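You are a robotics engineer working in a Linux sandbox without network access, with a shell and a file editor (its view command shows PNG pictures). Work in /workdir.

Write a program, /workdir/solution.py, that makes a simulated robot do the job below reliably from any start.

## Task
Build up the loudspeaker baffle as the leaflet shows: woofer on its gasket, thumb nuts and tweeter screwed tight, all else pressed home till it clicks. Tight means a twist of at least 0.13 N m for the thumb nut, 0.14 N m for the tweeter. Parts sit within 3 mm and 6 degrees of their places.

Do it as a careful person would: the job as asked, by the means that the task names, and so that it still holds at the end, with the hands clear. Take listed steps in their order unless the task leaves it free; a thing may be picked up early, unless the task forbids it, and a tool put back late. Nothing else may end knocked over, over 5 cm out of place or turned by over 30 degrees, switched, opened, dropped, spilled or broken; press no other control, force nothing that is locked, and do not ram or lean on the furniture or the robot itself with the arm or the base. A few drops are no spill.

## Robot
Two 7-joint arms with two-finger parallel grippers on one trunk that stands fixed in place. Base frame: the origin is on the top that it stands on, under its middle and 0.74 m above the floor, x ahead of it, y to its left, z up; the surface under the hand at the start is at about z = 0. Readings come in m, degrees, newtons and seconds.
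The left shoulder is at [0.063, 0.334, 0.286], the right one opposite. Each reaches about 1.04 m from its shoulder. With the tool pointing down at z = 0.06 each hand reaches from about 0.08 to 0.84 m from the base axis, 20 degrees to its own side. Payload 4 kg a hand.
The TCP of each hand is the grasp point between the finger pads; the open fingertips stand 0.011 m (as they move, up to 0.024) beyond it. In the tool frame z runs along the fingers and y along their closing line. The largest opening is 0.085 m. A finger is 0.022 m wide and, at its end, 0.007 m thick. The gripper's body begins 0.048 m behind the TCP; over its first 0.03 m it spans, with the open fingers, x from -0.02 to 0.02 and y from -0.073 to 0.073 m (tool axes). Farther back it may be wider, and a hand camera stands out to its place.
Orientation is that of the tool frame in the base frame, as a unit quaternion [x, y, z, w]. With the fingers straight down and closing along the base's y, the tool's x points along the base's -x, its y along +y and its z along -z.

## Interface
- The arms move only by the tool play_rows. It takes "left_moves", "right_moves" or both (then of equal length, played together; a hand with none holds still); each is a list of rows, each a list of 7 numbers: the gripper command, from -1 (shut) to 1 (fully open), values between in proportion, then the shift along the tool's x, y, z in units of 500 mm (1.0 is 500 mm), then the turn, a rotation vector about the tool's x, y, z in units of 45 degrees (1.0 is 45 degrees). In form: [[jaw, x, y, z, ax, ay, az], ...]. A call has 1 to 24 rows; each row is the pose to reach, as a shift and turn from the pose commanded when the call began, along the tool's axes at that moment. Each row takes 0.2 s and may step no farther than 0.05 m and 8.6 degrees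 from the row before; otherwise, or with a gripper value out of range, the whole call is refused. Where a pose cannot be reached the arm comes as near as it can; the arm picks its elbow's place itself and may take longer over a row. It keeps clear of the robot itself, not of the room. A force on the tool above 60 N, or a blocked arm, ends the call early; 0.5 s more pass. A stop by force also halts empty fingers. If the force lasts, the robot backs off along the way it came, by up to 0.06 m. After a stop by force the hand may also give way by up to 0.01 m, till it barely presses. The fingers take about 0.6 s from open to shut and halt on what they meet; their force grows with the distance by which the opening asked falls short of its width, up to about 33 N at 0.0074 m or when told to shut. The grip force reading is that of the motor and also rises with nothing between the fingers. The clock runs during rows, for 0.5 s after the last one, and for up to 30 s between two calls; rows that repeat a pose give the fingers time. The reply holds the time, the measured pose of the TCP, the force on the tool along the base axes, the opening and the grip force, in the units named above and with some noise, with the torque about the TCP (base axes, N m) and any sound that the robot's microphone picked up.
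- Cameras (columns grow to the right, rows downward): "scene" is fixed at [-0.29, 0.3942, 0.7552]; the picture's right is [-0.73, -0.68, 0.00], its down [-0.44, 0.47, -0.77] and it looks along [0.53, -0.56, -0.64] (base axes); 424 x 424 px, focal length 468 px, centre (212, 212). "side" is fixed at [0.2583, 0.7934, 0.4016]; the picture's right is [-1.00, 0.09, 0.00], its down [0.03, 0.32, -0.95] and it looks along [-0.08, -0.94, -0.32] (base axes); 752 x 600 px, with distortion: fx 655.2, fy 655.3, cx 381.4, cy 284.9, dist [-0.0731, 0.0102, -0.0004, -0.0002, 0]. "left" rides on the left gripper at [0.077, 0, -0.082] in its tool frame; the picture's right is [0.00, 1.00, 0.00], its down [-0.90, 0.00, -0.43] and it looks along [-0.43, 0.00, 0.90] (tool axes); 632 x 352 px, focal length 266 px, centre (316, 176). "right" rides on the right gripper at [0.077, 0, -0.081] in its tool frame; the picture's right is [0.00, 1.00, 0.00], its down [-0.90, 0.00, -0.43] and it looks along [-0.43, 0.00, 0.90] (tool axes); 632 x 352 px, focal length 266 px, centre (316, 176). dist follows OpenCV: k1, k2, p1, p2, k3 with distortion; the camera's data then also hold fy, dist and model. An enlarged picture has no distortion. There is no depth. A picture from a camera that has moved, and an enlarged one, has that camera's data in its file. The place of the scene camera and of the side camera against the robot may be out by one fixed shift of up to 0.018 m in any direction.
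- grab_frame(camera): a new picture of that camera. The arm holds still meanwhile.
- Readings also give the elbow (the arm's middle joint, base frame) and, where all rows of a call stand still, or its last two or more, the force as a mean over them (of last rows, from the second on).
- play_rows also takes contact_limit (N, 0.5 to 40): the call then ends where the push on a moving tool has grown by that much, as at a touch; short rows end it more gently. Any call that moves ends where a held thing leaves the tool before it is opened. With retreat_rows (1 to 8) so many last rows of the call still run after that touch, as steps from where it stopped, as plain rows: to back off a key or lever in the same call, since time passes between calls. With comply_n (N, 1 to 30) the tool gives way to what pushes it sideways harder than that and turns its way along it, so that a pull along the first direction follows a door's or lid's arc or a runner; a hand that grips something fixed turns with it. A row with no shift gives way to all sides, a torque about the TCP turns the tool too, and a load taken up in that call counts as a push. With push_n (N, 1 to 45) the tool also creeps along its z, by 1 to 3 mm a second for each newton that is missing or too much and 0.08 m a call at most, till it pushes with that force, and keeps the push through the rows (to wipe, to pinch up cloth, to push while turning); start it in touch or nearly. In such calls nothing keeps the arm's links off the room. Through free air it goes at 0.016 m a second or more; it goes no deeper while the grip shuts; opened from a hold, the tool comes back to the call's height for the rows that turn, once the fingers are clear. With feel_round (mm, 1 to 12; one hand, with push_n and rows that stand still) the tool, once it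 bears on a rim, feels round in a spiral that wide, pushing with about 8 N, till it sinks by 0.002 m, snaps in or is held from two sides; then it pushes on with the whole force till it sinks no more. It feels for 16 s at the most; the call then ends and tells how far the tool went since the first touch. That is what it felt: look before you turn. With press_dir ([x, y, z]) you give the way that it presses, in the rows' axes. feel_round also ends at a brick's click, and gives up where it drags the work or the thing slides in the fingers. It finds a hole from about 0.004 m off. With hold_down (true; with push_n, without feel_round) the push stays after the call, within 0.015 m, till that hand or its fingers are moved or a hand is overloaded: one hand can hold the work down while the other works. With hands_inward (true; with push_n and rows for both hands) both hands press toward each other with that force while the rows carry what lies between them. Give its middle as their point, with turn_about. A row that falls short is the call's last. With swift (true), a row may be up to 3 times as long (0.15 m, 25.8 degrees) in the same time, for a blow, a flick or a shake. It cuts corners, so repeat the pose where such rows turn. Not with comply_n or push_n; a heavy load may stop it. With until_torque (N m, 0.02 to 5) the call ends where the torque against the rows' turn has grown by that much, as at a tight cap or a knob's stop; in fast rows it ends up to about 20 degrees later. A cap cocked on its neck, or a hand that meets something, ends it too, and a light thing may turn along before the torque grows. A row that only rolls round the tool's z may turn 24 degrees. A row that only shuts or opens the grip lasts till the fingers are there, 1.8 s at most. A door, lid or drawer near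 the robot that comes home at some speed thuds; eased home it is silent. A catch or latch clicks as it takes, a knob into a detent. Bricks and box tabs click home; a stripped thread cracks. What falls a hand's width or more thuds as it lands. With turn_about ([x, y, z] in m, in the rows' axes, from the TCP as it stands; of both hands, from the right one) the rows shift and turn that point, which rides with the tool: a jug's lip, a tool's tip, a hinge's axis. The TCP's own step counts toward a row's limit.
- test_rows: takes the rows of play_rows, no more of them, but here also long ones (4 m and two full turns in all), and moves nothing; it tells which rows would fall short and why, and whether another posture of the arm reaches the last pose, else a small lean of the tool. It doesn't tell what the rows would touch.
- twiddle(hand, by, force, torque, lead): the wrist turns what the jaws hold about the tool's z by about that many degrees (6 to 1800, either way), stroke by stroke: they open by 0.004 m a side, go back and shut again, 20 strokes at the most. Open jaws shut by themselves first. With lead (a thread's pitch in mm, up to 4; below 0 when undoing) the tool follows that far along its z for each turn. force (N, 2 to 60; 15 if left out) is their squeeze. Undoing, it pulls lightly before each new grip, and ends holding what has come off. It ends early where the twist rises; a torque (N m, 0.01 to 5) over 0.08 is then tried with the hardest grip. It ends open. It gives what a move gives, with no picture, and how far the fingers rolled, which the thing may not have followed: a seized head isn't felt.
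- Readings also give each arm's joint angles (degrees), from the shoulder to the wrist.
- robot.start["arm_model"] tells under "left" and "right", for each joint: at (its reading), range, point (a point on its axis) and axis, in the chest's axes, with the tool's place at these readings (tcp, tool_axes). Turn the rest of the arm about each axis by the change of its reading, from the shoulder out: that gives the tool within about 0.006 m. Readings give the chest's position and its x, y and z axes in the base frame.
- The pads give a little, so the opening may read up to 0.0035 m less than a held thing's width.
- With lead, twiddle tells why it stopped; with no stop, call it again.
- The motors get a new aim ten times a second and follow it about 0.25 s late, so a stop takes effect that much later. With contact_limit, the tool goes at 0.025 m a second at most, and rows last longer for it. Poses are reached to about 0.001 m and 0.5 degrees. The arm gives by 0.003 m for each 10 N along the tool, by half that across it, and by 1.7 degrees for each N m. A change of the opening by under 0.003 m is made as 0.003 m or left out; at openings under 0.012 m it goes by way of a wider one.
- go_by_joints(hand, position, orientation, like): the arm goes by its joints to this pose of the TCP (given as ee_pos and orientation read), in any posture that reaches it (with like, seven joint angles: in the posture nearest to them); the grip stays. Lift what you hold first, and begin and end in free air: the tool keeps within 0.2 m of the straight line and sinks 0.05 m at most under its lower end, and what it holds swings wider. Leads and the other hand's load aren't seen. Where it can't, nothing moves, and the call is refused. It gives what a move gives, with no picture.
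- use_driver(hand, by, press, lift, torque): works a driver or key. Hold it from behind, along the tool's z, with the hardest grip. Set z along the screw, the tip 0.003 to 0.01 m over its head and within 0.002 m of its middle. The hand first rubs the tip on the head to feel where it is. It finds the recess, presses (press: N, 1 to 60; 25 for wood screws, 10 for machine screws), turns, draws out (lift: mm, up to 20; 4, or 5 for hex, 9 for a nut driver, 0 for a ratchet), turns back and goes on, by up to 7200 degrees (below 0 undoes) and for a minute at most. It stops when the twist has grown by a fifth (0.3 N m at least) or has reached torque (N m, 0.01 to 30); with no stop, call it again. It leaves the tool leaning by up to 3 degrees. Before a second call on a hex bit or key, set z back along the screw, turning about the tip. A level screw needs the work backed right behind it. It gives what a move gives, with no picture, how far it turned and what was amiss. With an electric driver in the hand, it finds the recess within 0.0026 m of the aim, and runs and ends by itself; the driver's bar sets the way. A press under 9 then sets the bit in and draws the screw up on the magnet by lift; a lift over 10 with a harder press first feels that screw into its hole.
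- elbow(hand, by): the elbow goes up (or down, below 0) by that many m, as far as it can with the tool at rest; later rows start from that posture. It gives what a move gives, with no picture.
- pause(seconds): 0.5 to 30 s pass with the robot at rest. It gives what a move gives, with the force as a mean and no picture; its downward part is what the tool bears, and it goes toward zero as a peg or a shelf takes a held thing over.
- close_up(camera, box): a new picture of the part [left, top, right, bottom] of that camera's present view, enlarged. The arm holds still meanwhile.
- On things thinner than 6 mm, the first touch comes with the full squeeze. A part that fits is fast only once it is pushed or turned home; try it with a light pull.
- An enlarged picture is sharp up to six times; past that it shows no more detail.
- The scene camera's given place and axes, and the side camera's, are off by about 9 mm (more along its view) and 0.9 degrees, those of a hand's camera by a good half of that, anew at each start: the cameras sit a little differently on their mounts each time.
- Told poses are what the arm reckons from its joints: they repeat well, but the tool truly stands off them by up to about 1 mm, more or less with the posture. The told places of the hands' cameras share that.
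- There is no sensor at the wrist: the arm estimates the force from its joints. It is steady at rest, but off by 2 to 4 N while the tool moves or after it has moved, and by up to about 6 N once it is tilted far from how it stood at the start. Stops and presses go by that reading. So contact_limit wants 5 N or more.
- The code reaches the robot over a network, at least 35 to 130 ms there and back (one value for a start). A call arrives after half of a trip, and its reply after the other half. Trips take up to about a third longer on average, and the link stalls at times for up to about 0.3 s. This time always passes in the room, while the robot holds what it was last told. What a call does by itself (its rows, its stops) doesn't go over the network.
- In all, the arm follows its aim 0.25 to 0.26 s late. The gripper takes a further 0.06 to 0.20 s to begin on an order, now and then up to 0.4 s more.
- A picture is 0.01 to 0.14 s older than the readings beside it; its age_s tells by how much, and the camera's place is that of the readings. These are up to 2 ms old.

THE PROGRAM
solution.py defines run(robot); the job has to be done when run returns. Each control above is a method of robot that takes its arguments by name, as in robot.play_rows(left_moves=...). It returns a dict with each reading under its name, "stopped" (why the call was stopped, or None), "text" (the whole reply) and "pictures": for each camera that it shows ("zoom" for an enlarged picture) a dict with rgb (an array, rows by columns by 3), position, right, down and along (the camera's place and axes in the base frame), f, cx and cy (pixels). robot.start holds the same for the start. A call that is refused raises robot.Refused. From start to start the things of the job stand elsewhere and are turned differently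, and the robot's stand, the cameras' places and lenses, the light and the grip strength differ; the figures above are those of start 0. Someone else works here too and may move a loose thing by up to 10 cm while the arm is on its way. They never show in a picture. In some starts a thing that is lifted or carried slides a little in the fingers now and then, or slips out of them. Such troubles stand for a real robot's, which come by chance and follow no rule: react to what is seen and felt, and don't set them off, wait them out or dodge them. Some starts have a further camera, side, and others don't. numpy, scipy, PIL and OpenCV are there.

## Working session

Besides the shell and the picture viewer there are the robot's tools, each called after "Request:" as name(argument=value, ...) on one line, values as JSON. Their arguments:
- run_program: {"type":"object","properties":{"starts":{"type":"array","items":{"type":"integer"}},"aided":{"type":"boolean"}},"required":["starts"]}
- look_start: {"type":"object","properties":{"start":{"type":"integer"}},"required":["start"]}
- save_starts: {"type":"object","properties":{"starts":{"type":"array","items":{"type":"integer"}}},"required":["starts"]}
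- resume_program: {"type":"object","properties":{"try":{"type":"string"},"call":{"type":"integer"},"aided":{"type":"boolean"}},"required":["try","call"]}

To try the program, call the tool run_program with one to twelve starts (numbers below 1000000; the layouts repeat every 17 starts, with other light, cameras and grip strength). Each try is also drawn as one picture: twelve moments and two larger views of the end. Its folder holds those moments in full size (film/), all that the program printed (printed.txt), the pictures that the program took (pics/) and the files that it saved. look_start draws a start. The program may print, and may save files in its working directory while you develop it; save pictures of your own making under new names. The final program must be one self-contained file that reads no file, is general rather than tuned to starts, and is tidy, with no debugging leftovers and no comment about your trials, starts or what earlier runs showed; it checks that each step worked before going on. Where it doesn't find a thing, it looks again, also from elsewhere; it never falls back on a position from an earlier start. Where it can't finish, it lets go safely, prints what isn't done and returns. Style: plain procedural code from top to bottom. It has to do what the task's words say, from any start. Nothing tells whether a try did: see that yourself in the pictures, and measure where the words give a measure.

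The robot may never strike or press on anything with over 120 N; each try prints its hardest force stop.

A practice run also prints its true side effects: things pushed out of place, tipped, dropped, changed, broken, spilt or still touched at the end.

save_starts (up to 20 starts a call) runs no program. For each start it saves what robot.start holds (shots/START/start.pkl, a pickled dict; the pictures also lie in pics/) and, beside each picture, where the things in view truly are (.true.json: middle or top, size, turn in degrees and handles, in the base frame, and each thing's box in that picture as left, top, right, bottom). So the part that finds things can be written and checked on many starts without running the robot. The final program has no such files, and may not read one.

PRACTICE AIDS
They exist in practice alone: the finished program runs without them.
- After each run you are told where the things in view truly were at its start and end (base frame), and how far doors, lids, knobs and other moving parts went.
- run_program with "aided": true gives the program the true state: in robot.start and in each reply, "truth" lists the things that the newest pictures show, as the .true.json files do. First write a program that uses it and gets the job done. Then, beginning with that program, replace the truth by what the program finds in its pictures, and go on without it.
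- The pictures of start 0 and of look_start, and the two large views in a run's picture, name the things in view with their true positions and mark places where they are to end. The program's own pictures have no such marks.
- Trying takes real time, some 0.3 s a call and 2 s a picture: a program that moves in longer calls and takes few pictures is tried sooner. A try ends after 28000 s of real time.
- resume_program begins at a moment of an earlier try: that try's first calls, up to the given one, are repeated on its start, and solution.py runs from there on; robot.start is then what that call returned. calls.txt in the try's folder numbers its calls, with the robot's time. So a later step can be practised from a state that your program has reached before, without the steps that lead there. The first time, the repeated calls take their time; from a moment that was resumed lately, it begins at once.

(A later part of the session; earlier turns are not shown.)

```bash
cd /workdir && diff -ru src_bak_1715 src | head -400
```

```text
diff -ru src_bak_1715/50_move.py src/50_move.py
--- src_bak_1715/50_move.py	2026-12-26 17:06:35.176503350 +0000
+++ src/50_move.py	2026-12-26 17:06:35.200797679 +0000
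@@ -8,6 +8,12 @@
         raise RuntimeError(what)
 
 
+def trust(job, condition, what):
+    """Like require, for a condition that fails if the room is not as it was last seen."""
+    job["unsure"] |= not condition
+    require(condition, what)
+
+
 def command(job, control, **arguments):
     reply = getattr(job["robot"], control)(**arguments)
     if "left_ee_pos" in reply:
@@ -80,10 +86,16 @@
     return play(job, hand, paced([job["aim"][hand], goal], stride) + [goal] * rest, **options)
 
 
+def check_way(job, reply):
+    """A move through free air has to end with nothing lost and nothing touched."""
+    require("left the tool" not in (reply["stopped"] or ""), "the part slipped out of the fingers")
+    trust(job, not reply["stopped"], "the hand met something")
+
+
 def settle(job, hand, goal, within=0.8 * MM):
     """Bring the tool as exactly to a nearby pose as its joints allow."""
     for _ in range(4):
-        require(not straight(job, hand, goal, rest=1, contact_limit=12)["stopped"], "the hand met something")
+        check_way(job, straight(job, hand, goal, rest=1, contact_limit=12))
         if near(tool_pose(job, hand), goal, within, 0.5):
             break
     require(near(tool_pose(job, hand), goal, 2.5 * MM, 2), "the hand fell short")
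@@ -130,7 +142,7 @@
     """Go to a pose in free air."""
     tools = way_to(job, hand, job["aim"][hand], goal, load, opening(job, hand), whole_hand(job, other(hand)))
     require(tools and reachable(job, hand, tools), "no way leads there")
-    require(not play(job, hand, tools)["stopped"], "the hand was stopped on its way")
+    check_way(job, play(job, hand, tools))
     if not near(tool_pose(job, hand), goal, 3 * MM, 2):
         settle(job, hand, goal)
 
diff -ru src_bak_1715/60_plan.py src/60_plan.py
--- src_bak_1715/60_plan.py	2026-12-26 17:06:35.176526280 +0000
+++ src/60_plan.py	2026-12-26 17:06:35.197204239 +0000
@@ -31,7 +31,7 @@
     """For each pose in which the fingers are to shut or open: its cost, the opening and the shift that leads away."""
     best = np.full(len(tools), np.inf), np.zeros(len(tools)), np.zeros((len(tools), 3))
     upward = np.tile(BACK * Z, (len(tools), 1))
-    for extra, spare, away in ((0, 16, upward), (1, 8, upward), (2, 10, -BACK * tools[:, :3, 2])):
+    for extra, spare, away in ((0, 16, upward), (1, 8, upward), (2, 10, -BACK * tools[:, :3, 2]), (3, 5, upward)):
         gap = min(width + spare * MM, WIDEST)
         line_out = np.repeat(tools[None], 4, 0)
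         line_out[:, :, :3, 3] += np.array([0.08, 0.35, 0.7, 1])[:, None, None] * away
diff -ru src_bak_1715/75_find.py src/75_find.py
--- src_bak_1715/75_find.py	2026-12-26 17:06:35.176407680 +0000
+++ src/75_find.py	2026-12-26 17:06:35.198880839 +0000
@@ -141,7 +141,7 @@
             found += [(score, T) for score, T in likely_poses(view, mask, colour, kind, lying)
                       if on_bench(job, T[:3, 3]) and (not top or is_over(*top, middle_of(kind, T)))]
     fits = []
-    for score, T in sorted(found, key=lambda f: -f[0])[:12 if fallen else 6]:
+    for score, T in sorted(found, key=lambda f: -f[0])[:12 if fallen else 8 * len(kind["rests"])]:
         S, share = best_match(view, kind, T, min(0.2 * size_of(kind), 16 * MM), 8, [(masses(k), T) for k, T in others])
         fits.append((share + 0.3 * score, share, raised(S, T[2, 3] - S[2, 3])))
     return [fit[1:] for fit in sorted(fits, key=lambda fit: -fit[0])]
@@ -250,43 +250,58 @@
     return None
 
 
+def baffle_shape(job):
+    """The baffle's shape, with all that is fitted to it as bulk that hides some of its edges."""
+    bulk = [(shape, apply(inverse(named(job, "baffle")[0]["pose"]) @ t["pose"], middle), half)
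+            for t in job["things"] if t["host"] for shape, middle, half in masses(KINDS[t["name"]])]
+    return dict(KINDS["baffle"], bulk=bulk)
+
+
+def note_place(job, name, T):
+    """Note where one of the room's loose things stands on the bench."""
+    if not named(job, name):
+        job["things"].append(dict(name=name, pose=T, host=None))
+    put(job, named(job, name)[0], raised(T, -T[2, 3]))
+
+
 def find_baffle(job):
     """Find the baffle, wherever it lies, and the mat under it."""
-    kind = KINDS["baffle"]
+    kind = baffle_shape(job)
     for point in ((0.44, -0.16, 0), (0.44, 0.1, 0), (0.4, -0.4, 0), (0.3, -0.16, 0)):
         hand = go_over(job, np.array(point), 0.33, 0)
         if not hand:
             continue
         view = picture(job, hand)
-        screens = [(masses(KINDS[t["name"]]), t["pose"]) for t in job["things"] if t["name"] == "leaflet"]
         colour = tinted(view, np.median(view["rgb"], axis=(0, 1)), kind["tint"])
-        rough = likely_poses(view, uncovered(view, []), colour, kind, np.eye(4))
-        fits = [best_match(view, kind, T, 10 * MM, 5, screens) for _, T in rough[:4]]
+        rough = likely_poses(view, uncovered(view, []), colour, KINDS["baffle"], np.eye(4))
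+        fits = [best_match(view, kind, T, 10 * MM, 5, []) for _, T in rough[:4]]
         T, share = max(fits, key=lambda fit: fit[1], default=(None, 0))
-        if share < 0.6:
-            continue
-        if named(job, "baffle"):
-            put(job, named(job, "baffle")[0], raised(T, -T[2, 3]))
-            return
-        mat, share = match_lying(view, KINDS["mat"], pose(T[:3, 3] * (1, 1, 0)), T[:3, 3], 0.11, 6, [(masses(kind), T)])
-        if share > 0.55:
-            job["things"] += [dict(name=name, pose=raised(S, -S[2, 3]), host=None)
-                              for name, S in (("baffle", T), ("mat", mat))]
+        if share > 0.6 and not named(job, "mat"):
+            middle = T[:3, 3] * (1, 1, 0)
+            mat, mat_share = match_lying(view, KINDS["mat"], pose(middle), middle, 0.11, 6, [(masses(kind), T)])
+            if mat_share > 0.55:
+                note_place(job, "mat", mat)
+        if share > 0.6 and named(job, "mat"):
+            note_place(job, "baffle", T)
             return
     raise RuntimeError("the baffle and its mat are not to be seen")
 
 
 def find_leaflet(job):
-    """The leaflet stands behind the mat, in the way of the hands."""
-    mat = named(job, "mat")[0]["pose"]
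-    likely = mat @ at(174, 4, 0) @ KINDS["leaflet"]["rests"][0]
+    """The leaflet stands loose somewhere behind the mat, in the way of the hands."""
+    kind, mat = KINDS["leaflet"], named(job, "mat")[0]["pose"]
+    stands = [mat @ at(174 + x, y, 0) @ spin(Z, yaw) @ kind["rests"][0]
+              for x, y, yaw in grid((70, 70), (70, 70), (32, 8))]
     for point in ((0.17, -0.2, 0), (0.17, -0.05, 0), (0.12, 0.1, 0)):
         hand = go_over(job, apply(mat, point), 0.33, 0)
-        if hand:
-            T, share = match_lying(picture(job, hand, TILE), KINDS["leaflet"], likely, likely[:3, 3], 0.05, 5, [])
-            if share > 0.55:
-                job["things"].append(dict(name="leaflet", pose=T, host=None))
-                return
+        if not hand:
+            continue
+        view, screens = picture(job, hand, TILE), in_front(job, None)
+        T, share = max((match_lying(view, kind, T, T[:3, 3], 0.04, 4, screens) for T in stands), key=lambda fit: fit[1])
+        T, share = match_lying(view, kind, T, T[:3, 3], 0.015, 3, screens)
+        if share > 0.6:
+            note_place(job, "leaflet", T)
+            return
     raise RuntimeError("the leaflet is not to be seen")
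 
 
diff -ru src_bak_1715/80_work.py src/80_work.py
--- src_bak_1715/80_work.py	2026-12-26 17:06:35.176702430 +0000
+++ src/80_work.py	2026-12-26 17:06:35.204007288 +0000
@@ -79,7 +79,7 @@
     set_jaws(job, hand, gap)
     settle(job, hand, pose(0.8 * away) @ goal)
     straight(job, hand, goal, contact_limit=7)
-    require(near(tool_pose(job, hand), goal, 3 * MM, 3), "the fingers met something")
+    trust(job, near(tool_pose(job, hand), goal, 3 * MM, 3), "the fingers met something")
     set_jaws(job, hand, 0)
     held = nudge(difference(tool_pose(job, hand), goal) * (1, 0, 1, 0, 1, 0)) @ inverse(plan["grip"])
     job["load"] = dict(plan, thing=thing, held=held, start=thing["pose"])
@@ -154,8 +154,7 @@
         settle(job, hand, raised(goal, kind["entry"] + 5 * MM))
         view = look_at_load(job, hand, host["pose"] @ place)
         require(watched or see_load(job, view), "the part is not seen in the fingers")
-        job["baffle_lost"] = not see_host(job, view, host, place)
-        require(not job["baffle_lost"], "its place is not seen")
+        trust(job, see_host(job, view, host, place), "its place is not seen")
         if watched:
             side = look_at_load(job, other(hand), host["pose"] @ place)
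             seen = see_load_from_side(job, side, host, place) or see_load(job, view)
@@ -183,7 +182,7 @@
 
 def feel_in(job, hand, goal, kind):
     """Lower the load till it sits in its place, feeling round for the way in; False if it does not."""
-    enough = kind["seat"] + 2.5 * MM
+    enough = kind["seat"] + 2 * MM
     return (lower(job, hand, goal, kind) < enough or push_down(job, hand, goal, 9) < enough
             or push_down(job, hand, goal, 10, feel_round=3) < enough)
 
@@ -353,27 +352,32 @@
     width, move = KINDS["board"]["holds"][0]["width"], shift(-min(lacking, 28 * MM), 0, 0)
     grip = shift(0, 0, 4 * MM + fingertip(width)) @ spin(Z, 90) @ DOWN
     hand = stand_over(job, board, board["pose"] @ grip, width, 180)
-    follow_baffle(job, hand)
+    trust(job, follow_baffle(job, hand), "the baffle is not where it was")
     goal = min((board["pose"] @ grip @ spin(Z, a) for a in (0, 180)), key=lambda T: apart(T, job["aim"][hand])[1])
     set_jaws(job, hand, job["exit"][hand][0])
     settle(job, hand, raised(goal, 0.8 * BACK))
     require(not straight(job, hand, goal, contact_limit=7)["stopped"], "the fingers met something")
     set_jaws(job, hand, 0)
-    baffle["drawn"] = True
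+    baffle["drawn"] = job["clicked"] = True
     straight(job, hand, move @ goal, 3 * MM, rest=2)
     put(job, baffle, move @ baffle["pose"])
     let_go(job, hand)
     set_jaws(job, hand, WIDEST)
-    job["baffle_lost"] = not follow_baffle(job, hand)
+    board["popped"], job["clicked"] = not job["clicked"], False
+    trust(job, follow_baffle(job, hand), "the baffle is not where it was drawn")
 
 
 def attempt_step(job, name, host, place, how, tried):
     """Do what is still to be done of a step."""
+    if job["unsure"]:
+        job["unsure"] = False
+        find_baffle(job)
+        find_leaflet(job)
     if how == "plug":
         make_room(job)
-    if job["baffle_lost"]:
-        find_baffle(job)
-        job["baffle_lost"] = False
+    if host.get("popped"):
+        press_home(job, host, host["host"], inverse(host["host"]["pose"]) @ host["pose"])
+        host["popped"] = False
     there = [t for t in named(job, name) if t["host"] and apart(t["pose"], host["pose"] @ place)[0] < 0.015]
     if missing(job) and (job["hint"] is not None or not (there or [t for t in named(job, name) if not t["host"]])):
         hint, job["hint"] = job["hint"], None
diff -ru src_bak_1715/90_run.py src/90_run.py
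--- src_bak_1715/90_run.py	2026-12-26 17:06:35.177269610 +0000
+++ src/90_run.py	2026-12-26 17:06:35.204822568 +0000
@@ -4,7 +4,7 @@
 
 def new_job(robot):
     job = dict(robot=robot, reading=robot.start, begun=robot.start["time_s"], jaw=dict(left=1.0, right=1.0), mount={},
-               lens={}, things=[], exit={}, load=None, hint=None, baffle_lost=False, clicked=False)
+               lens={}, things=[], exit={}, load=None, hint=None, unsure=False, clicked=False)
     job["aim"] = {hand: tool_pose(job, hand) for hand in SHOULDERS}
     return job
 
```

```bash
cd /workdir && sed -n 1,520p solution.py
```

```text
"""Build up the loudspeaker baffle as its leaflet shows.

Every thing is known by its shape and is found by fitting that shape to the edges in the hands' pictures.
Each part is taken, lined up over its place by sight, felt in, and then screwed tight or pressed till it clicks.
All that is known of the robot and the room is kept in one dict, the job.
"""
import re
from contextlib import suppress
from itertools import islice

import cv2
import numpy as np
from scipy.spatial.transform import Rotation

MM = 0.001
X, Y, Z = np.eye(3)


# ---------------------------------------------------------------- poses (4 x 4 matrices)

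def pose(position=(0, 0, 0), turn=None):
    """A pose from a position and a rotation matrix."""
    out = np.eye(4)
    out[:3, 3] = position
    if turn is not None:
        out[:3, :3] = turn
    return out


def shift(x, y, z):
    return pose((x, y, z))


def spin(axis, degrees):
    return pose(turn=Rotation.from_rotvec(np.radians(degrees) * np.asarray(axis, float)).as_matrix())


def inverse(T):
    return np.linalg.inv(T)


def apply(T, points):
    return np.asarray(points) @ T[:3, :3].T + T[:3, 3]


def unit(v):
    v = np.asarray(v, float)
    return v / np.maximum(np.linalg.norm(v, axis=-1, keepdims=True), 1e-12)


def axes(z, x):
    """The rotation whose z is given and whose x is nearest to the given x."""
    z = unit(z)
    x = unit(x - z * np.dot(x, z))
    return np.column_stack([x, np.cross(z, x), z])


def nudge(step):
    """A pose from a shift (m) and a rotation vector (radians)."""
    return pose(step[:3], cv2.Rodrigues(np.asarray(step[3:], float))[0])


def difference(A, B):
    """The shift and rotation vector that lead from A to B, in A's axes."""
    D = inverse(A) @ B
    return np.concatenate([D[:3, 3], Rotation.from_matrix(D[:3, :3]).as_rotvec()])


def apart(A, B):
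    """Distance (m) and angle (degrees) between two poses."""
    d = difference(A, B)
    return np.linalg.norm(d[:3]), np.degrees(np.linalg.norm(d[3:]))


def heading(v):
    return np.degrees(np.arctan2(v[1], v[0]))


def wrap(degrees, period=360):
    return (degrees + period / 2) % period - period / 2


def grid(*spans):
    """All combinations of values from -reach to reach, for spans given as (reach, step)."""
    values = [np.arange(-round(reach / step), round(reach / step) + 1) * step for reach, step in spans]
    return np.stack(np.meshgrid(*values, indexing="ij"), -1).reshape(-1, len(spans))


# ---------------------------------------------------------------- the parts (given in mm, z up as assembled)

def box(x0, x1, y0, y1, z0, z1):
    return "box", np.array([x0 + x1, y0 + y1, z0 + z1]) * MM / 2, np.array([x1 - x0, y1 - y0, z1 - z0]) * MM / 2


def drum(radius, z0, z1, x=0, y=0):
    return "drum", np.array([x, y, (z0 + z1) / 2]) * MM, np.array([radius, radius, (z1 - z0) / 2]) * MM


def ring(radius, z, x=0, y=0):
    return np.array([x, y, z]) * MM, radius * MM


def line(a, b):
    return np.array(a) * MM, np.array(b) * MM


def loop(*corners):
    return [line(a, b) for a, b in zip(corners, corners[1:] + corners[:1])]


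def at(x, y, z):
    return shift(x * MM, y * MM, z * MM)


def hold(width, half, low, high, frame=np.eye(4), fenced=False):
    """Where the pads may lie: they close along the frame's y, on a face from -half to half and from low to high.

    On a fenced face they may not reach beyond low.
    """
    x, z = np.meshgrid(np.linspace(-half, half, 5), np.linspace(low, high, 15))
    return dict(frame=frame, width=width * MM, face=np.column_stack([x.ravel(), z.ravel()]) * MM,
                fences=[(np.eye(4), low * MM)] if fenced else [])


UPRIGHT, ON_SIDE, UPSIDE_DOWN = np.eye(4), spin(X, 90), spin(X, 180)
GREY = [(-1.5, 0.25), (0.05, 0.3), (-0.19, -0.02)]


def leaded(length, thickness, height, tint):
    middle, half = at(0, 0, height / 2), thickness / 2 - 0.5
    return dict(tint=tint, solids=[box(-length / 2, length / 2, -thickness / 2, thickness / 2, 0, height),
                                   drum(0.8, -8, 0, -7.5), drum(0.8, -8, 0, 7.5)], rounding=0.8 * MM,
                holds=[hold(length, half, 0, height, spin(Z, 90))],
                spares=[hold(length, half, 0, height / 2, middle @ spin(Z, 90) @ spin(Y, a), True) for a in (0, 180)]
                + [hold(height, half, 9, length / 2, middle @ spin(Z, 90) @ spin(X, a), True) for a in (90, -90)],
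                turn=180, leans=range(-60, 61, 5), floor=0, entry=8 * MM, seat=0, top=height * MM,
                rests=[ON_SIDE], falls=[spin(Y, 90), UPSIDE_DOWN, UPRIGHT])


def coil(radius):
    return dict(tint=GREY, solids=[drum(radius, 0, 2), drum(radius, 18, 20)], bulk=[drum(radius - 1.5, 2, 18)],
                rings=[ring(3.25, 20)], holds=[hold(2 * radius, 2, 0, 20)],
                turn=15, leans=range(-45, 46, 15), floor=1.5 * MM, entry=13.5 * MM, seat=1.5 * MM, top=20 * MM,
                rests=[UPRIGHT], falls=[ON_SIDE])


FOOTPRINTS = [(1.65, 13.55, 5), (-17.5, 16.05, 6.5), (20.8, 20.05, 4.6)]
EARS = [(x, y) for x in (-47.4, 47.4) for y in (-47.4, 47.4)]

# solids have edges that a picture shows; bulk only hides things and is in the way; rings and lines are further edges.
# tint: its colour.  sure: the share of its outline that a picture has to show, where that is more than usual.
# holds: where it is taken.  spares: further holds, only to lay it elsewhere, closing up to cant degrees off level.
# turn: the part is the same after so many degrees.  leans: how the tool may lean against its z when fitting it.
# floor: how low the fingertips may reach on it.  top, span: where they press on it, and how far apart.
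# entry: how far over its place it first meets what takes it.  seat: how far over it it stands till it is made fast.
# pitch: its thread, in mm.  nip: the last turn of the fingers once it is down, in degrees.
# rests: how it lies on a bench, the handiest way first.  falls: how else it may lie after a fall.
# stops: how else it may be laid down, to turn it over in two goes.
KINDS = {
    "mat": dict(
        solids=[box(-114, 36, -323, -273, 0, 17)], turn=360, rests=[UPRIGHT],
        lines=loop((166, 353, 0), (166, -353, 0), (-166, -353, 0), (-166, 353, 0))),
    "leaflet": dict(
        solids=[], body=[box(-5, 200, -217, 217, -10, 335)], turn=360, rests=[spin(Y, 33)],
        lines=loop((0, -57, 11), (0, -184, 11), (0, -184, 73), (0, -57, 73))
        + loop((0, 210, 0), (0, -210, 0), (0, -210, 320), (0, 210, 320))),
    "baffle": dict(
        tint=[(-0.5, 1), (0.1, 0.7), (-0.9, -0.1)],
        solids=[box(-160, 160, -90, 90, 0, 18), drum(4, 18, 28, 136, 72), drum(2.7, 18, 28, 136, -72),
                *(drum(2.5, 18, 35, x - 80, y) for x, y in EARS)],
        rings=[ring(44.6, 18, -80), ring(19.2, 18, 30), ring(15.1, 18, 30, 64), ring(15.1, 18, 30, -64)],
        turn=360, rests=[UPRIGHT]),
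    "stand": dict(solids=[box(-67, 67, -8, 8, 0, 8), box(-8, 8, -67, 67, 0, 8)], turn=90, rests=[UPRIGHT]),
    "gasket": dict(
        tint=[(-0.7, 0.1), (0.26, 0.6), (-0.4, -0.1)],
        solids=[], bulk=[], rings=[ring(63, 3), ring(47, 3)], body=[drum(63, 0, 3)],
        holds=[hold(16, 8, 0, 3, at(0, 55, 0)), hold(16, 8, 0, 3, at(0, 55, 0) @ spin(Z, 180))],
        turn=15, leans=[0], floor=-1 * MM, entry=17 * MM, seat=0, sure=0.6, rests=[UPRIGHT]),
    "woofer": dict(
        tint=GREY,
        solids=[drum(60, 0, 3), drum(28, 36, 50.5), *(drum(9, 0, 3, x, y) for x, y in EARS)],
        bulk=[drum(40, 3, 11), drum(32, 11, 21), drum(24, 21, 36), drum(26.5, 50, 52)],
        rings=[ring(26.5, 52), ring(47, 3), *(ring(3, 3, x, y) for x, y in EARS)],
        holds=[hold(56, 2, 36, 50, spin(Z, a)) for a in (0, 30, 60)],
        turn=90, leans=[0], floor=32 * MM, entry=14 * MM, seat=0, rests=[UPRIGHT]),
    "nut": dict(
        tint=[(-1, 1.3), (-0.05, 0.7), (-2.5, -0.4)],
        solids=[drum(8.3, 0.4, 13)], rings=[ring(7.5, 14), ring(2.7, 14), ring(2.7, 0)], bulk=[drum(7.5, 0, 14)],
        holds=[hold(16.5, 1.5, 1, 13)], turn=15, leans=range(-45, 46, 15), floor=5 * MM, entry=11 * MM, seat=4.7 * MM,
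        top=14 * MM, pitch=0.8, nip=40, rests=[UPRIGHT], falls=[ON_SIDE, UPSIDE_DOWN], stops=[ON_SIDE]),
    "tweeter": dict(
        tint=GREY,
        solids=[drum(18.4, 0, 12), drum(25.6, 12, 28), drum(16.2, 28, 36)],
        holds=[hold(51.5, 2, 12, 28)], turn=15, leans=range(-45, 46, 15), floor=15 * MM, entry=12 * MM, seat=4.5 * MM,
        top=36 * MM, pitch=2.3, nip=4, rests=[UPRIGHT], falls=[ON_SIDE, UPSIDE_DOWN], stops=[ON_SIDE]),
    "board": dict(
        tint=[(-0.7, 0.4), (-0.8, -0.08), (-0.6, -0.15)],
        solids=[box(-28, 28, -80, 80, 0, 12), drum(3, 12, 25.5, -3, 52), drum(3, 12, 25.5, -3, -50.7)],
        rings=[ring(4.5, 12, 18, 72), ring(3.16, 12, 18, -72),
               *(ring(2.3, 12, x, y) for x in (-7.5, 7.5) for y, _, _ in FOOTPRINTS)],
        printed=[edge for y, a, b in FOOTPRINTS for a, b in ((a, b), (a - 1, b - 1))
                 for edge in loop((a, y + b, 12), (a, y - b, 12), (-a, y - b, 12), (-a, y + b, 12))],
        holds=[hold(56, 11, 0, 12, spin(Z, a)) for a in (90, -90)],
        spares=[hold(6, 1, 14, 25, at(-3, y, 0) @ spin(Z, a), True) for y in (52, -50.7) for a in (0, 180)],
        turn=360, leans=range(-30, 31, 15), floor=3 * MM, entry=10 * MM, seat=1.5 * MM, top=12 * MM, sure=0.65,
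        rests=[UPRIGHT]),
    "treble capacitor": leaded(27, 10, 20, [(0.1, 0.9), (0.15, 0.5), (-2.5, -0.5)]),
    "bass capacitor": leaded(32, 13, 25, [(-1.3, 0.3), (0.6, 2), (-0.4, 0.05)]),
    "resistor": leaded(40, 9, 16, [(0.35, 1.4), (0.02, 0.24), (-0.19, 0)]),
    "large coil": coil(19),
    "small coil": coil(14.5),
    "tube": dict(
        tint=GREY,
        solids=[drum(15, 0, 80), drum(18, 12, 15)], rings=[ring(13, 0), ring(13, 80)],
        holds=[hold(30, 2, 48, 76)], spares=[hold(30, 2, 18, 44, fenced=True)], cant=16,
        turn=15, leans=range(-60, 61, 15), floor=40 * MM, entry=12 * MM, seat=1.5 * MM, top=80 * MM, span=21 * MM,
        rests=[UPRIGHT, spin(Y, 92.7)], falls=[UPSIDE_DOWN]),
}

# The leaflet's steps: the part, what takes it, its place there, and how it is made fast.
STEPS = [
    ("gasket", "baffle", at(-80, 0, 18), "lay"),
    ("woofer", "baffle", at(-80, 0, 21), "lay"),
    *(("nut", "baffle", at(x - 80, y, 24), "screw") for x, y in (EARS[0], EARS[3], EARS[1], EARS[2])),
    ("tweeter", "baffle", at(30, 0, 6), "screw"),
    ("board", "baffle", at(118, 0, 18), "press"),
    ("treble capacitor", "board", at(0, 1.65, 12), "plug"),
    ("resistor", "board", at(0, 20.8, 12), "plug"),
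    ("bass capacitor", "board", at(0, -17.5, 12), "plug"),
    ("large coil", "board", at(-3, -50.7, 12), "press"),
    ("small coil", "board", at(-3, 52, 12), "press"),
    ("tube", "baffle", at(30, 64, 6), "press"),
    ("tube", "baffle", at(30, -64, 6), "press"),
]

TWIST = 0.2  # N m, well over what counts as tight
PATIENCE = 900  # s, after which a step is given up

# What must not be touched, with some air round it: the robot's own posts (base frame), the room (the mat's frame).
POSTS = [drum(62, 0, 340, 60, 330), drum(62, 0, 340, 60, -330), drum(54, 0, 90), box(-120, 88, -33, 33, 78, 120),
         box(-150, 10, -25, 25, 100, 600)]
FURNITURE = [box(420, 500, -900, 900, 0, 900), box(335, 500, -900, 900, 385, 1200),
             box(-175, 122, -560, -394, 0, 28), drum(29, 0, 136, 85, -424), box(-75, 38, -450, -406, 0, 80),
             drum(12, 0, 45, -130, -428), box(-140, 125, -560, -464, 0, 136), box(-200, 200, -900, -540, 0, 140),
             box(165, 420, -900, -475, 0, 300), box(-170, 170, 480, 900, 0, 70), box(165, 420, 480, 900, 0, 300)]


def masses(kind):
    """The solids of a kind of part that hide what lies behind them."""
    return kind["solids"] + kind.get("bulk", [])


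def body(kind):
    """The solids of a kind of part that a hand has to keep clear of."""
    return kind.get("body") or masses(kind)


def skin(solids, step=6 * MM):
    """Points spread over the solids' sides."""
    points = []
    for shape, middle, half in solids:
        x, y, z = (np.linspace(-h, h, int(2 * h / step) + 2) for h in half)
        if shape == "drum":
            rim = ring_points(np.zeros(3), half[0], step)[0]
        else:
            rim = np.array([(a, b, 0) for a in x for b in y if abs(a) == half[0] or abs(b) == half[1]])
        points += [middle + rim + height * Z for height in z]
    return np.concatenate(points)


def resting(kind, rest):
    """The part's pose when it lies in that way with its middle over the origin."""
    points = apply(rest, skin(body(kind)))
    middle = (points.min(0) + points.max(0)) / 2
    return shift(-middle[0], -middle[1], -points[:, 2].min()) @ rest


def spins_freely(kind, T):
    """Whether the part looks the same however it is turned about the vertical."""
    return kind["turn"] < 90 and abs(T[2, 2]) > 0.99


def yaws(kind, T, step):
    """The turns about the vertical, in such steps, at which a part that lies as at T looks different."""
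    return [0] if spins_freely(kind, T) else np.arange(0, kind["turn"] if abs(T[2, 2]) > 0.99 else 360, step)


# ---------------------------------------------------------------- fitting shapes to edges in a picture

def project(view, points):
    """Pixels (counted so that a pixel's middle is whole) of points given in the base frame."""
    p = (points - view["pose"][:3, 3]) @ view["pose"][:3, :3]
    return view["f"] * p[..., :2] / np.maximum(p[..., 2:], 0.01) + view["centre"]


def on_level(view, pixels, z):
    """The points at height z that these pixels show."""
    rays = np.concatenate([(np.asarray(pixels, float) - view["centre"]) / view["f"],
                           np.ones(np.shape(pixels)[:-1] + (1,))], -1) @ view["pose"][:3, :3].T
    eye = view["pose"][:3, 3]
    return eye + rays * (z - eye[2]) / np.minimum(rays[..., 2:], -0.05)


def in_picture(view, pixels, border=2):
    rows, columns = view["rgb"].shape[:2]
    return ((pixels >= border) & (pixels < np.array([columns, rows]) - 1 - border)).all(-1)


def hidden(solids, points, eye, shrink=0.35 * MM):
    """Which points one of the solids hides from the eye (all in the solids' frame)."""
    rays = eye - points
    rays = np.where(np.abs(rays) < 1e-9, 1e-9, rays)
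    out = np.zeros(len(points), bool)
    for kind, middle, half in solids:
        start, half = points - middle, np.maximum(half - shrink, 0.1 * MM)
        a, b = (-half - start) / rays, (half - start) / rays
        enter, leave = np.minimum(a, b), np.maximum(a, b)
        if kind == "drum":
            qa = (rays[:, :2] ** 2).sum(1)
            qb = (rays[:, :2] * start[:, :2]).sum(1)
            room = qb ** 2 - qa * ((start[:, :2] ** 2).sum(1) - half[0] ** 2)
            root = np.where(room > 0, np.sqrt(np.abs(room)), -1.0)
            enter[:, 0] = enter[:, 1] = (-qb - root) / qa
            leave[:, 0] = leave[:, 1] = (-qb + root) / qa
        out |= np.maximum(enter.max(1), 0) < np.minimum(leave.min(1), 1)
    return out


def line_points(a, b, step):
    n = max(int(np.linalg.norm(b - a) / step), 1)
    t = (np.arange(n)[:, None] + 1) / (n + 1)
    return a + t * (b - a), np.tile(unit(b - a), (n, 1))


def ring_points(middle, radius, step):
    a = np.linspace(0, 2 * np.pi, 4 * int(np.pi * radius / step / 2 + 1), endpoint=False)
    out = np.column_stack([np.cos(a), np.sin(a), 0 * a])
    return middle + radius * out, np.cross(Z, out)


def outline(shape, eye, step):
    """Points on the edges of a shape that the eye sees, with the edges' directions (shape's frame)."""
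    found = [ring_points(m, r, step) for m, r in shape.get("rings", [])]
    found += [line_points(a, b, step) for a, b in shape.get("lines", [])]
    for kind, middle, half in shape["solids"]:
        if kind == "drum":
            found += [ring_points(middle + s * half[2] * Z, half[0], step) for s in (-1, 1)]
            toward = (eye - middle) * (1, 1, 0)
            cosine = half[0] / max(np.linalg.norm(toward), 1e-6)
            for s in (-1, 1) if cosine < 0.8 else ():
                side = half[0] * (cosine * unit(toward) + s * np.sqrt(1 - cosine ** 2) * np.cross(Z, unit(toward)))
                found.append(line_points(middle + side - half[2] * Z, middle + side + half[2] * Z, step))
        elif kind == "box":
            rounding = shape.get("rounding", 0)
            for along, a, b in ((X, Y, Z), (Y, Z, X), (Z, X, Y)):
                for a, b in ((a, b), (-a, b), (a, -b), (-a, -b)):
                    edge = middle + (a + b) * (half - rounding)
                    seen = [np.dot(eye - edge, n) > 0 for n in (a, b)]
                    if any(seen):
                        out = unit(a + b) if all(seen) else unit(np.cross(along, eye - edge))
                        edge = edge + rounding * out * np.sign(np.dot(out, a + b))
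                        found.append(line_points(edge - along * half, edge + along * half, step))
    points, directions = (np.concatenate(v) for v in zip(*found))
    keep = ~hidden(masses(shape), points, eye)
    return points[keep], directions[keep]


def visible_edges(view, shape, T, screens=(), spacing=5):
    """The outline of a shape at T as far as the picture shows it; screens are (solids, pose) in front of it."""
    eye = view["pose"][:3, 3]
    step = spacing * np.linalg.norm(T[:3, 3] - eye) / view["f"]
    points, directions = outline(shape, apply(inverse(T), eye), step)
    world = apply(T, points)
    keep = in_picture(view, project(view, world))
    for solids, S in [*screens, *view["screens"]]:
        back = inverse(S)
        keep &= ~hidden(solids, apply(back, world), apply(back, eye), -0.5 * MM)
    return points[keep], directions[keep]


def pixels_and_normals(view, T, points, directions):
    pixels = project(view, apply(T, points))
    along = unit(project(view, apply(T, points + 1e-4 * directions)) - pixels)
    return pixels, along[:, ::-1] * (1, -1)


def edge_field(view, blur):
    """Per pixel the direction of the edge (angle doubled), of length near 1 where an edge is clear."""
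    blur = round(blur, 1)
    if blur not in view["fields"]:
        soft = cv2.GaussianBlur(np.sqrt(view["rgb"] + 20), (0, 0), blur)
        gx, gy = (cv2.Sobel(soft, cv2.CV_32F, a, 1 - a, scale=blur / 8) for a in (1, 0))
        xx, yy, xy = (gx * gx).sum(2), (gy * gy).sum(2), (gx * gy).sum(2)
        floor = 4 * np.median((xx + yy)[::4, ::4]) + 0.012
        view["fields"][blur] = np.dstack([xx - yy, 2 * xy]) / (xx + yy + floor)[..., None]
    return view["fields"][blur]


def edge_scores(view, poses, points, directions, blur):
    """For each of many poses, how well the picture's edges follow the outline (-1 to 1)."""
    field = edge_field(view, blur)
    turns, places = poses[:, :3, :3].transpose(0, 2, 1), poses[:, None, :3, 3]
    pixels = project(view, points @ turns + places)
    along = unit(project(view, (points + 1e-4 * directions) @ turns + places) - pixels)
    inside = in_picture(view, pixels, 0)
    at = np.where(inside[..., None], np.rint(pixels), 0).astype(int)
    g = field[at[..., 1], at[..., 0]]
    fit = g[..., 0] * (along[..., 1] ** 2 - along[..., 0] ** 2) - 2 * g[..., 1] * along[..., 0] * along[..., 1]
    return (fit * inside).mean(1)


def nearest_edges(view, pixels, normals, reach):
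    """Along each normal, the offset of the best edge within reach (pixels) and how clear it is (0 to 1)."""
    offsets = np.arange(-np.ceil(reach) - 4, np.ceil(reach) + 4.1, 0.5)
    strip = 0
    for side in (-1.5, -0.5, 0.5, 1.5):
        at = (pixels + side * normals[:, ::-1] * (1, -1))[:, None] + offsets[:, None] * normals[:, None]
        strip = strip + cv2.remap(view["rgb"], at.astype(np.float32), None, cv2.INTER_LINEAR,
                                  borderMode=cv2.BORDER_REPLICATE) / 4
    t = np.arange(-6, 7)
    slope = t * np.exp(-t ** 2 / 8.0)
    strength = np.linalg.norm(cv2.filter2D(strip, -1, (slope / slope[7:].sum())[None]), axis=2)
    clear = strength ** 2 / (strength ** 2 + 10.0 ** 2)
    peak = (strength >= np.roll(strength, 1, 1)) & (strength > np.roll(strength, -1, 1))
    merit = peak * (np.abs(offsets) <= reach) * clear * strength ** 0.3 * np.exp(-(offsets / reach) ** 2)
    best = np.clip(merit.argmax(1), 1, len(offsets) - 2)
    rows = np.arange(len(pixels))
    a, b, c = (strength[rows, best + k] for k in (-1, 0, 1))
    exact = offsets[best] + 0.5 * np.clip(0.5 * (c - a) / np.maximum(2 * b - a - c, 1e-6), -1, 1)
    return exact, np.where(merit[rows, best] > 0, clear[rows, best], 0)


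def refine(view, shape, T, frame, freedom, screens=(), reaches=(6, 4, 3, 2.5, 2, 2)):
    """Move the shape onto the picture's edges.

    freedom tells how far it may be off along (m) and about (radians) the axes of frame.
    Returns its pose and the share of its outline that lies on edges.
    """
    free = np.flatnonzero(freedom)
    basis = np.eye(6)[free] * np.asarray(freedom)[free, None]
    local, total, share = inverse(frame) @ T, np.zeros(len(free)), 0.0
    for reach in reaches:
        points, directions = visible_edges(view, shape, T, screens)
        if len(points) < 12:
            return T, 0.0
        pixels, normals = pixels_and_normals(view, T, points, directions)
        offsets, clear = nearest_edges(view, pixels, normals, reach)
        moved = [project(view, apply(frame @ nudge((total + 0.01 * e) @ basis) @ local, points))
                 for e in np.eye(len(free))]
        J = np.column_stack([100 * ((m - pixels) * normals).sum(1) for m in moved])
        step = np.zeros(len(free))
        for _ in range(4):
            weight = clear / (1 + ((offsets - J @ step) / (0.3 * reach)) ** 2) ** 2 / 9
            step = np.linalg.solve(J.T * weight @ J + np.eye(len(free)), J.T * weight @ offsets - total)
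        total += step
        T = frame @ nudge(total @ basis) @ local
        share = np.mean((clear > 0.4) & (np.abs(offsets - J @ step) < 1.5))
    return T, share



# ---------------------------------------------------------------- where an arm can go

SHOULDERS = {"left": np.array([0.06, 0.33, 0.2857]), "right": np.array([0.06, -0.33, 0.2857])}
UPPER_ARM, FOREARM, WRIST = 0.4208, 0.3144, 0.3095
WIDEST = 85.3 * MM
ROOM = 12 * MM  # kept round a hand on its way
DOWN = spin(X, 180)


def fingertip(opening):
    """How far the fingertips stand beyond the TCP: they come forward as the jaws close."""
    return np.sqrt((57.5 * MM) ** 2 - (37 * MM - (WIDEST - opening) / 2) ** 2) - 33 * MM


def pads(opening):
    """The fingers as solids in the tool's frame."""
    y, z = opening / MM / 2, fingertip(opening) / MM
    return [solid for s in (-1, 1) for solid in (box(-11, 11, *sorted((s * y, s * (y + 7.5))), z - 38, z),
                                                 box(-14, 14, *sorted((s * (y + 2), s * (y + 16))), z - 60, z - 25))]


def hand_solids(opening):
    """The whole hand, with some air round it, as solids in the tool's frame."""
    return pads(opening) + [box(-62, 106, -80, 80, -165, -45), drum(58, -340, -165)]


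def hand_balls(opening):
    """The hand as balls (x, y, z, radius) in the tool's frame."""
    y, z = opening / MM / 2, fingertip(opening) / MM
    half = [(x, y + 3.5, z - back, 3.5) for x in (-7.5, -2.5, 2.5, 7.5) for back in (3.5, 9, 15, 21, 28, 35)]
    half += [(x, y + out, z, 0) for x in (-11, 11) for out in (0, 7)]
    half += [(x, y + out, z - back, 6) for x in (-8, 8) for out, back in ((7, 31), (12, 38), (18, 44), (24, 51))]
    half += [(x, t * (y + 25) + (1 - t) * 62, z - 88 + 37 * t, 12) for x in (-5, 5) for t in (0, 0.4, 0.75)]
    half += [(x, t * (y + 7) + (1 - t) * 13, -70 + t * (z + 25), 8) for x in (-13, 13) for t in (0.1, 0.5, 0.9)]
    half += [(0, 15, -72, 24), (-45, 10, -84, 16), (-45, 10, -100, 16), (66, 26, -138, 23), (86, 6, -82, 17)]
    whole = half + [(x, -y, z, r) for x, y, z, r in half]
    whole += [(60, 0, -96, 18), (88, 0, -97, 18), (66, 0, -138, 23), (0, 0, -310, 55)]
    whole += [(0, 0, z, 44) for z in (-108, -135, -165, -200, -235, -270)]
    return np.array(whole) * MM


def load_balls(kind, T):
    """A part as balls, with T its pose in the tool's frame."""
    points = apply(T, skin(body(kind), 12 * MM))
    return np.column_stack([points, np.full(len(points), 1 * MM)])


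def named(job, name):
    return [t for t in job["things"] if t["name"] == name]


def obstacles(job, but=None):
    """All that is in a hand's way, as (solids, pose)."""
    found = [(POSTS, np.eye(4))] + [(FURNITURE, mat["pose"]) for mat in named(job, "mat")]
    return found + [(body(KINDS[t["name"]]), t["pose"]) for t in job["things"] if t is not but]


def clearance(bodies, tools, balls, enough=30 * MM):
    """For each tool pose, the least gap between its balls and the bench or the bodies."""
```

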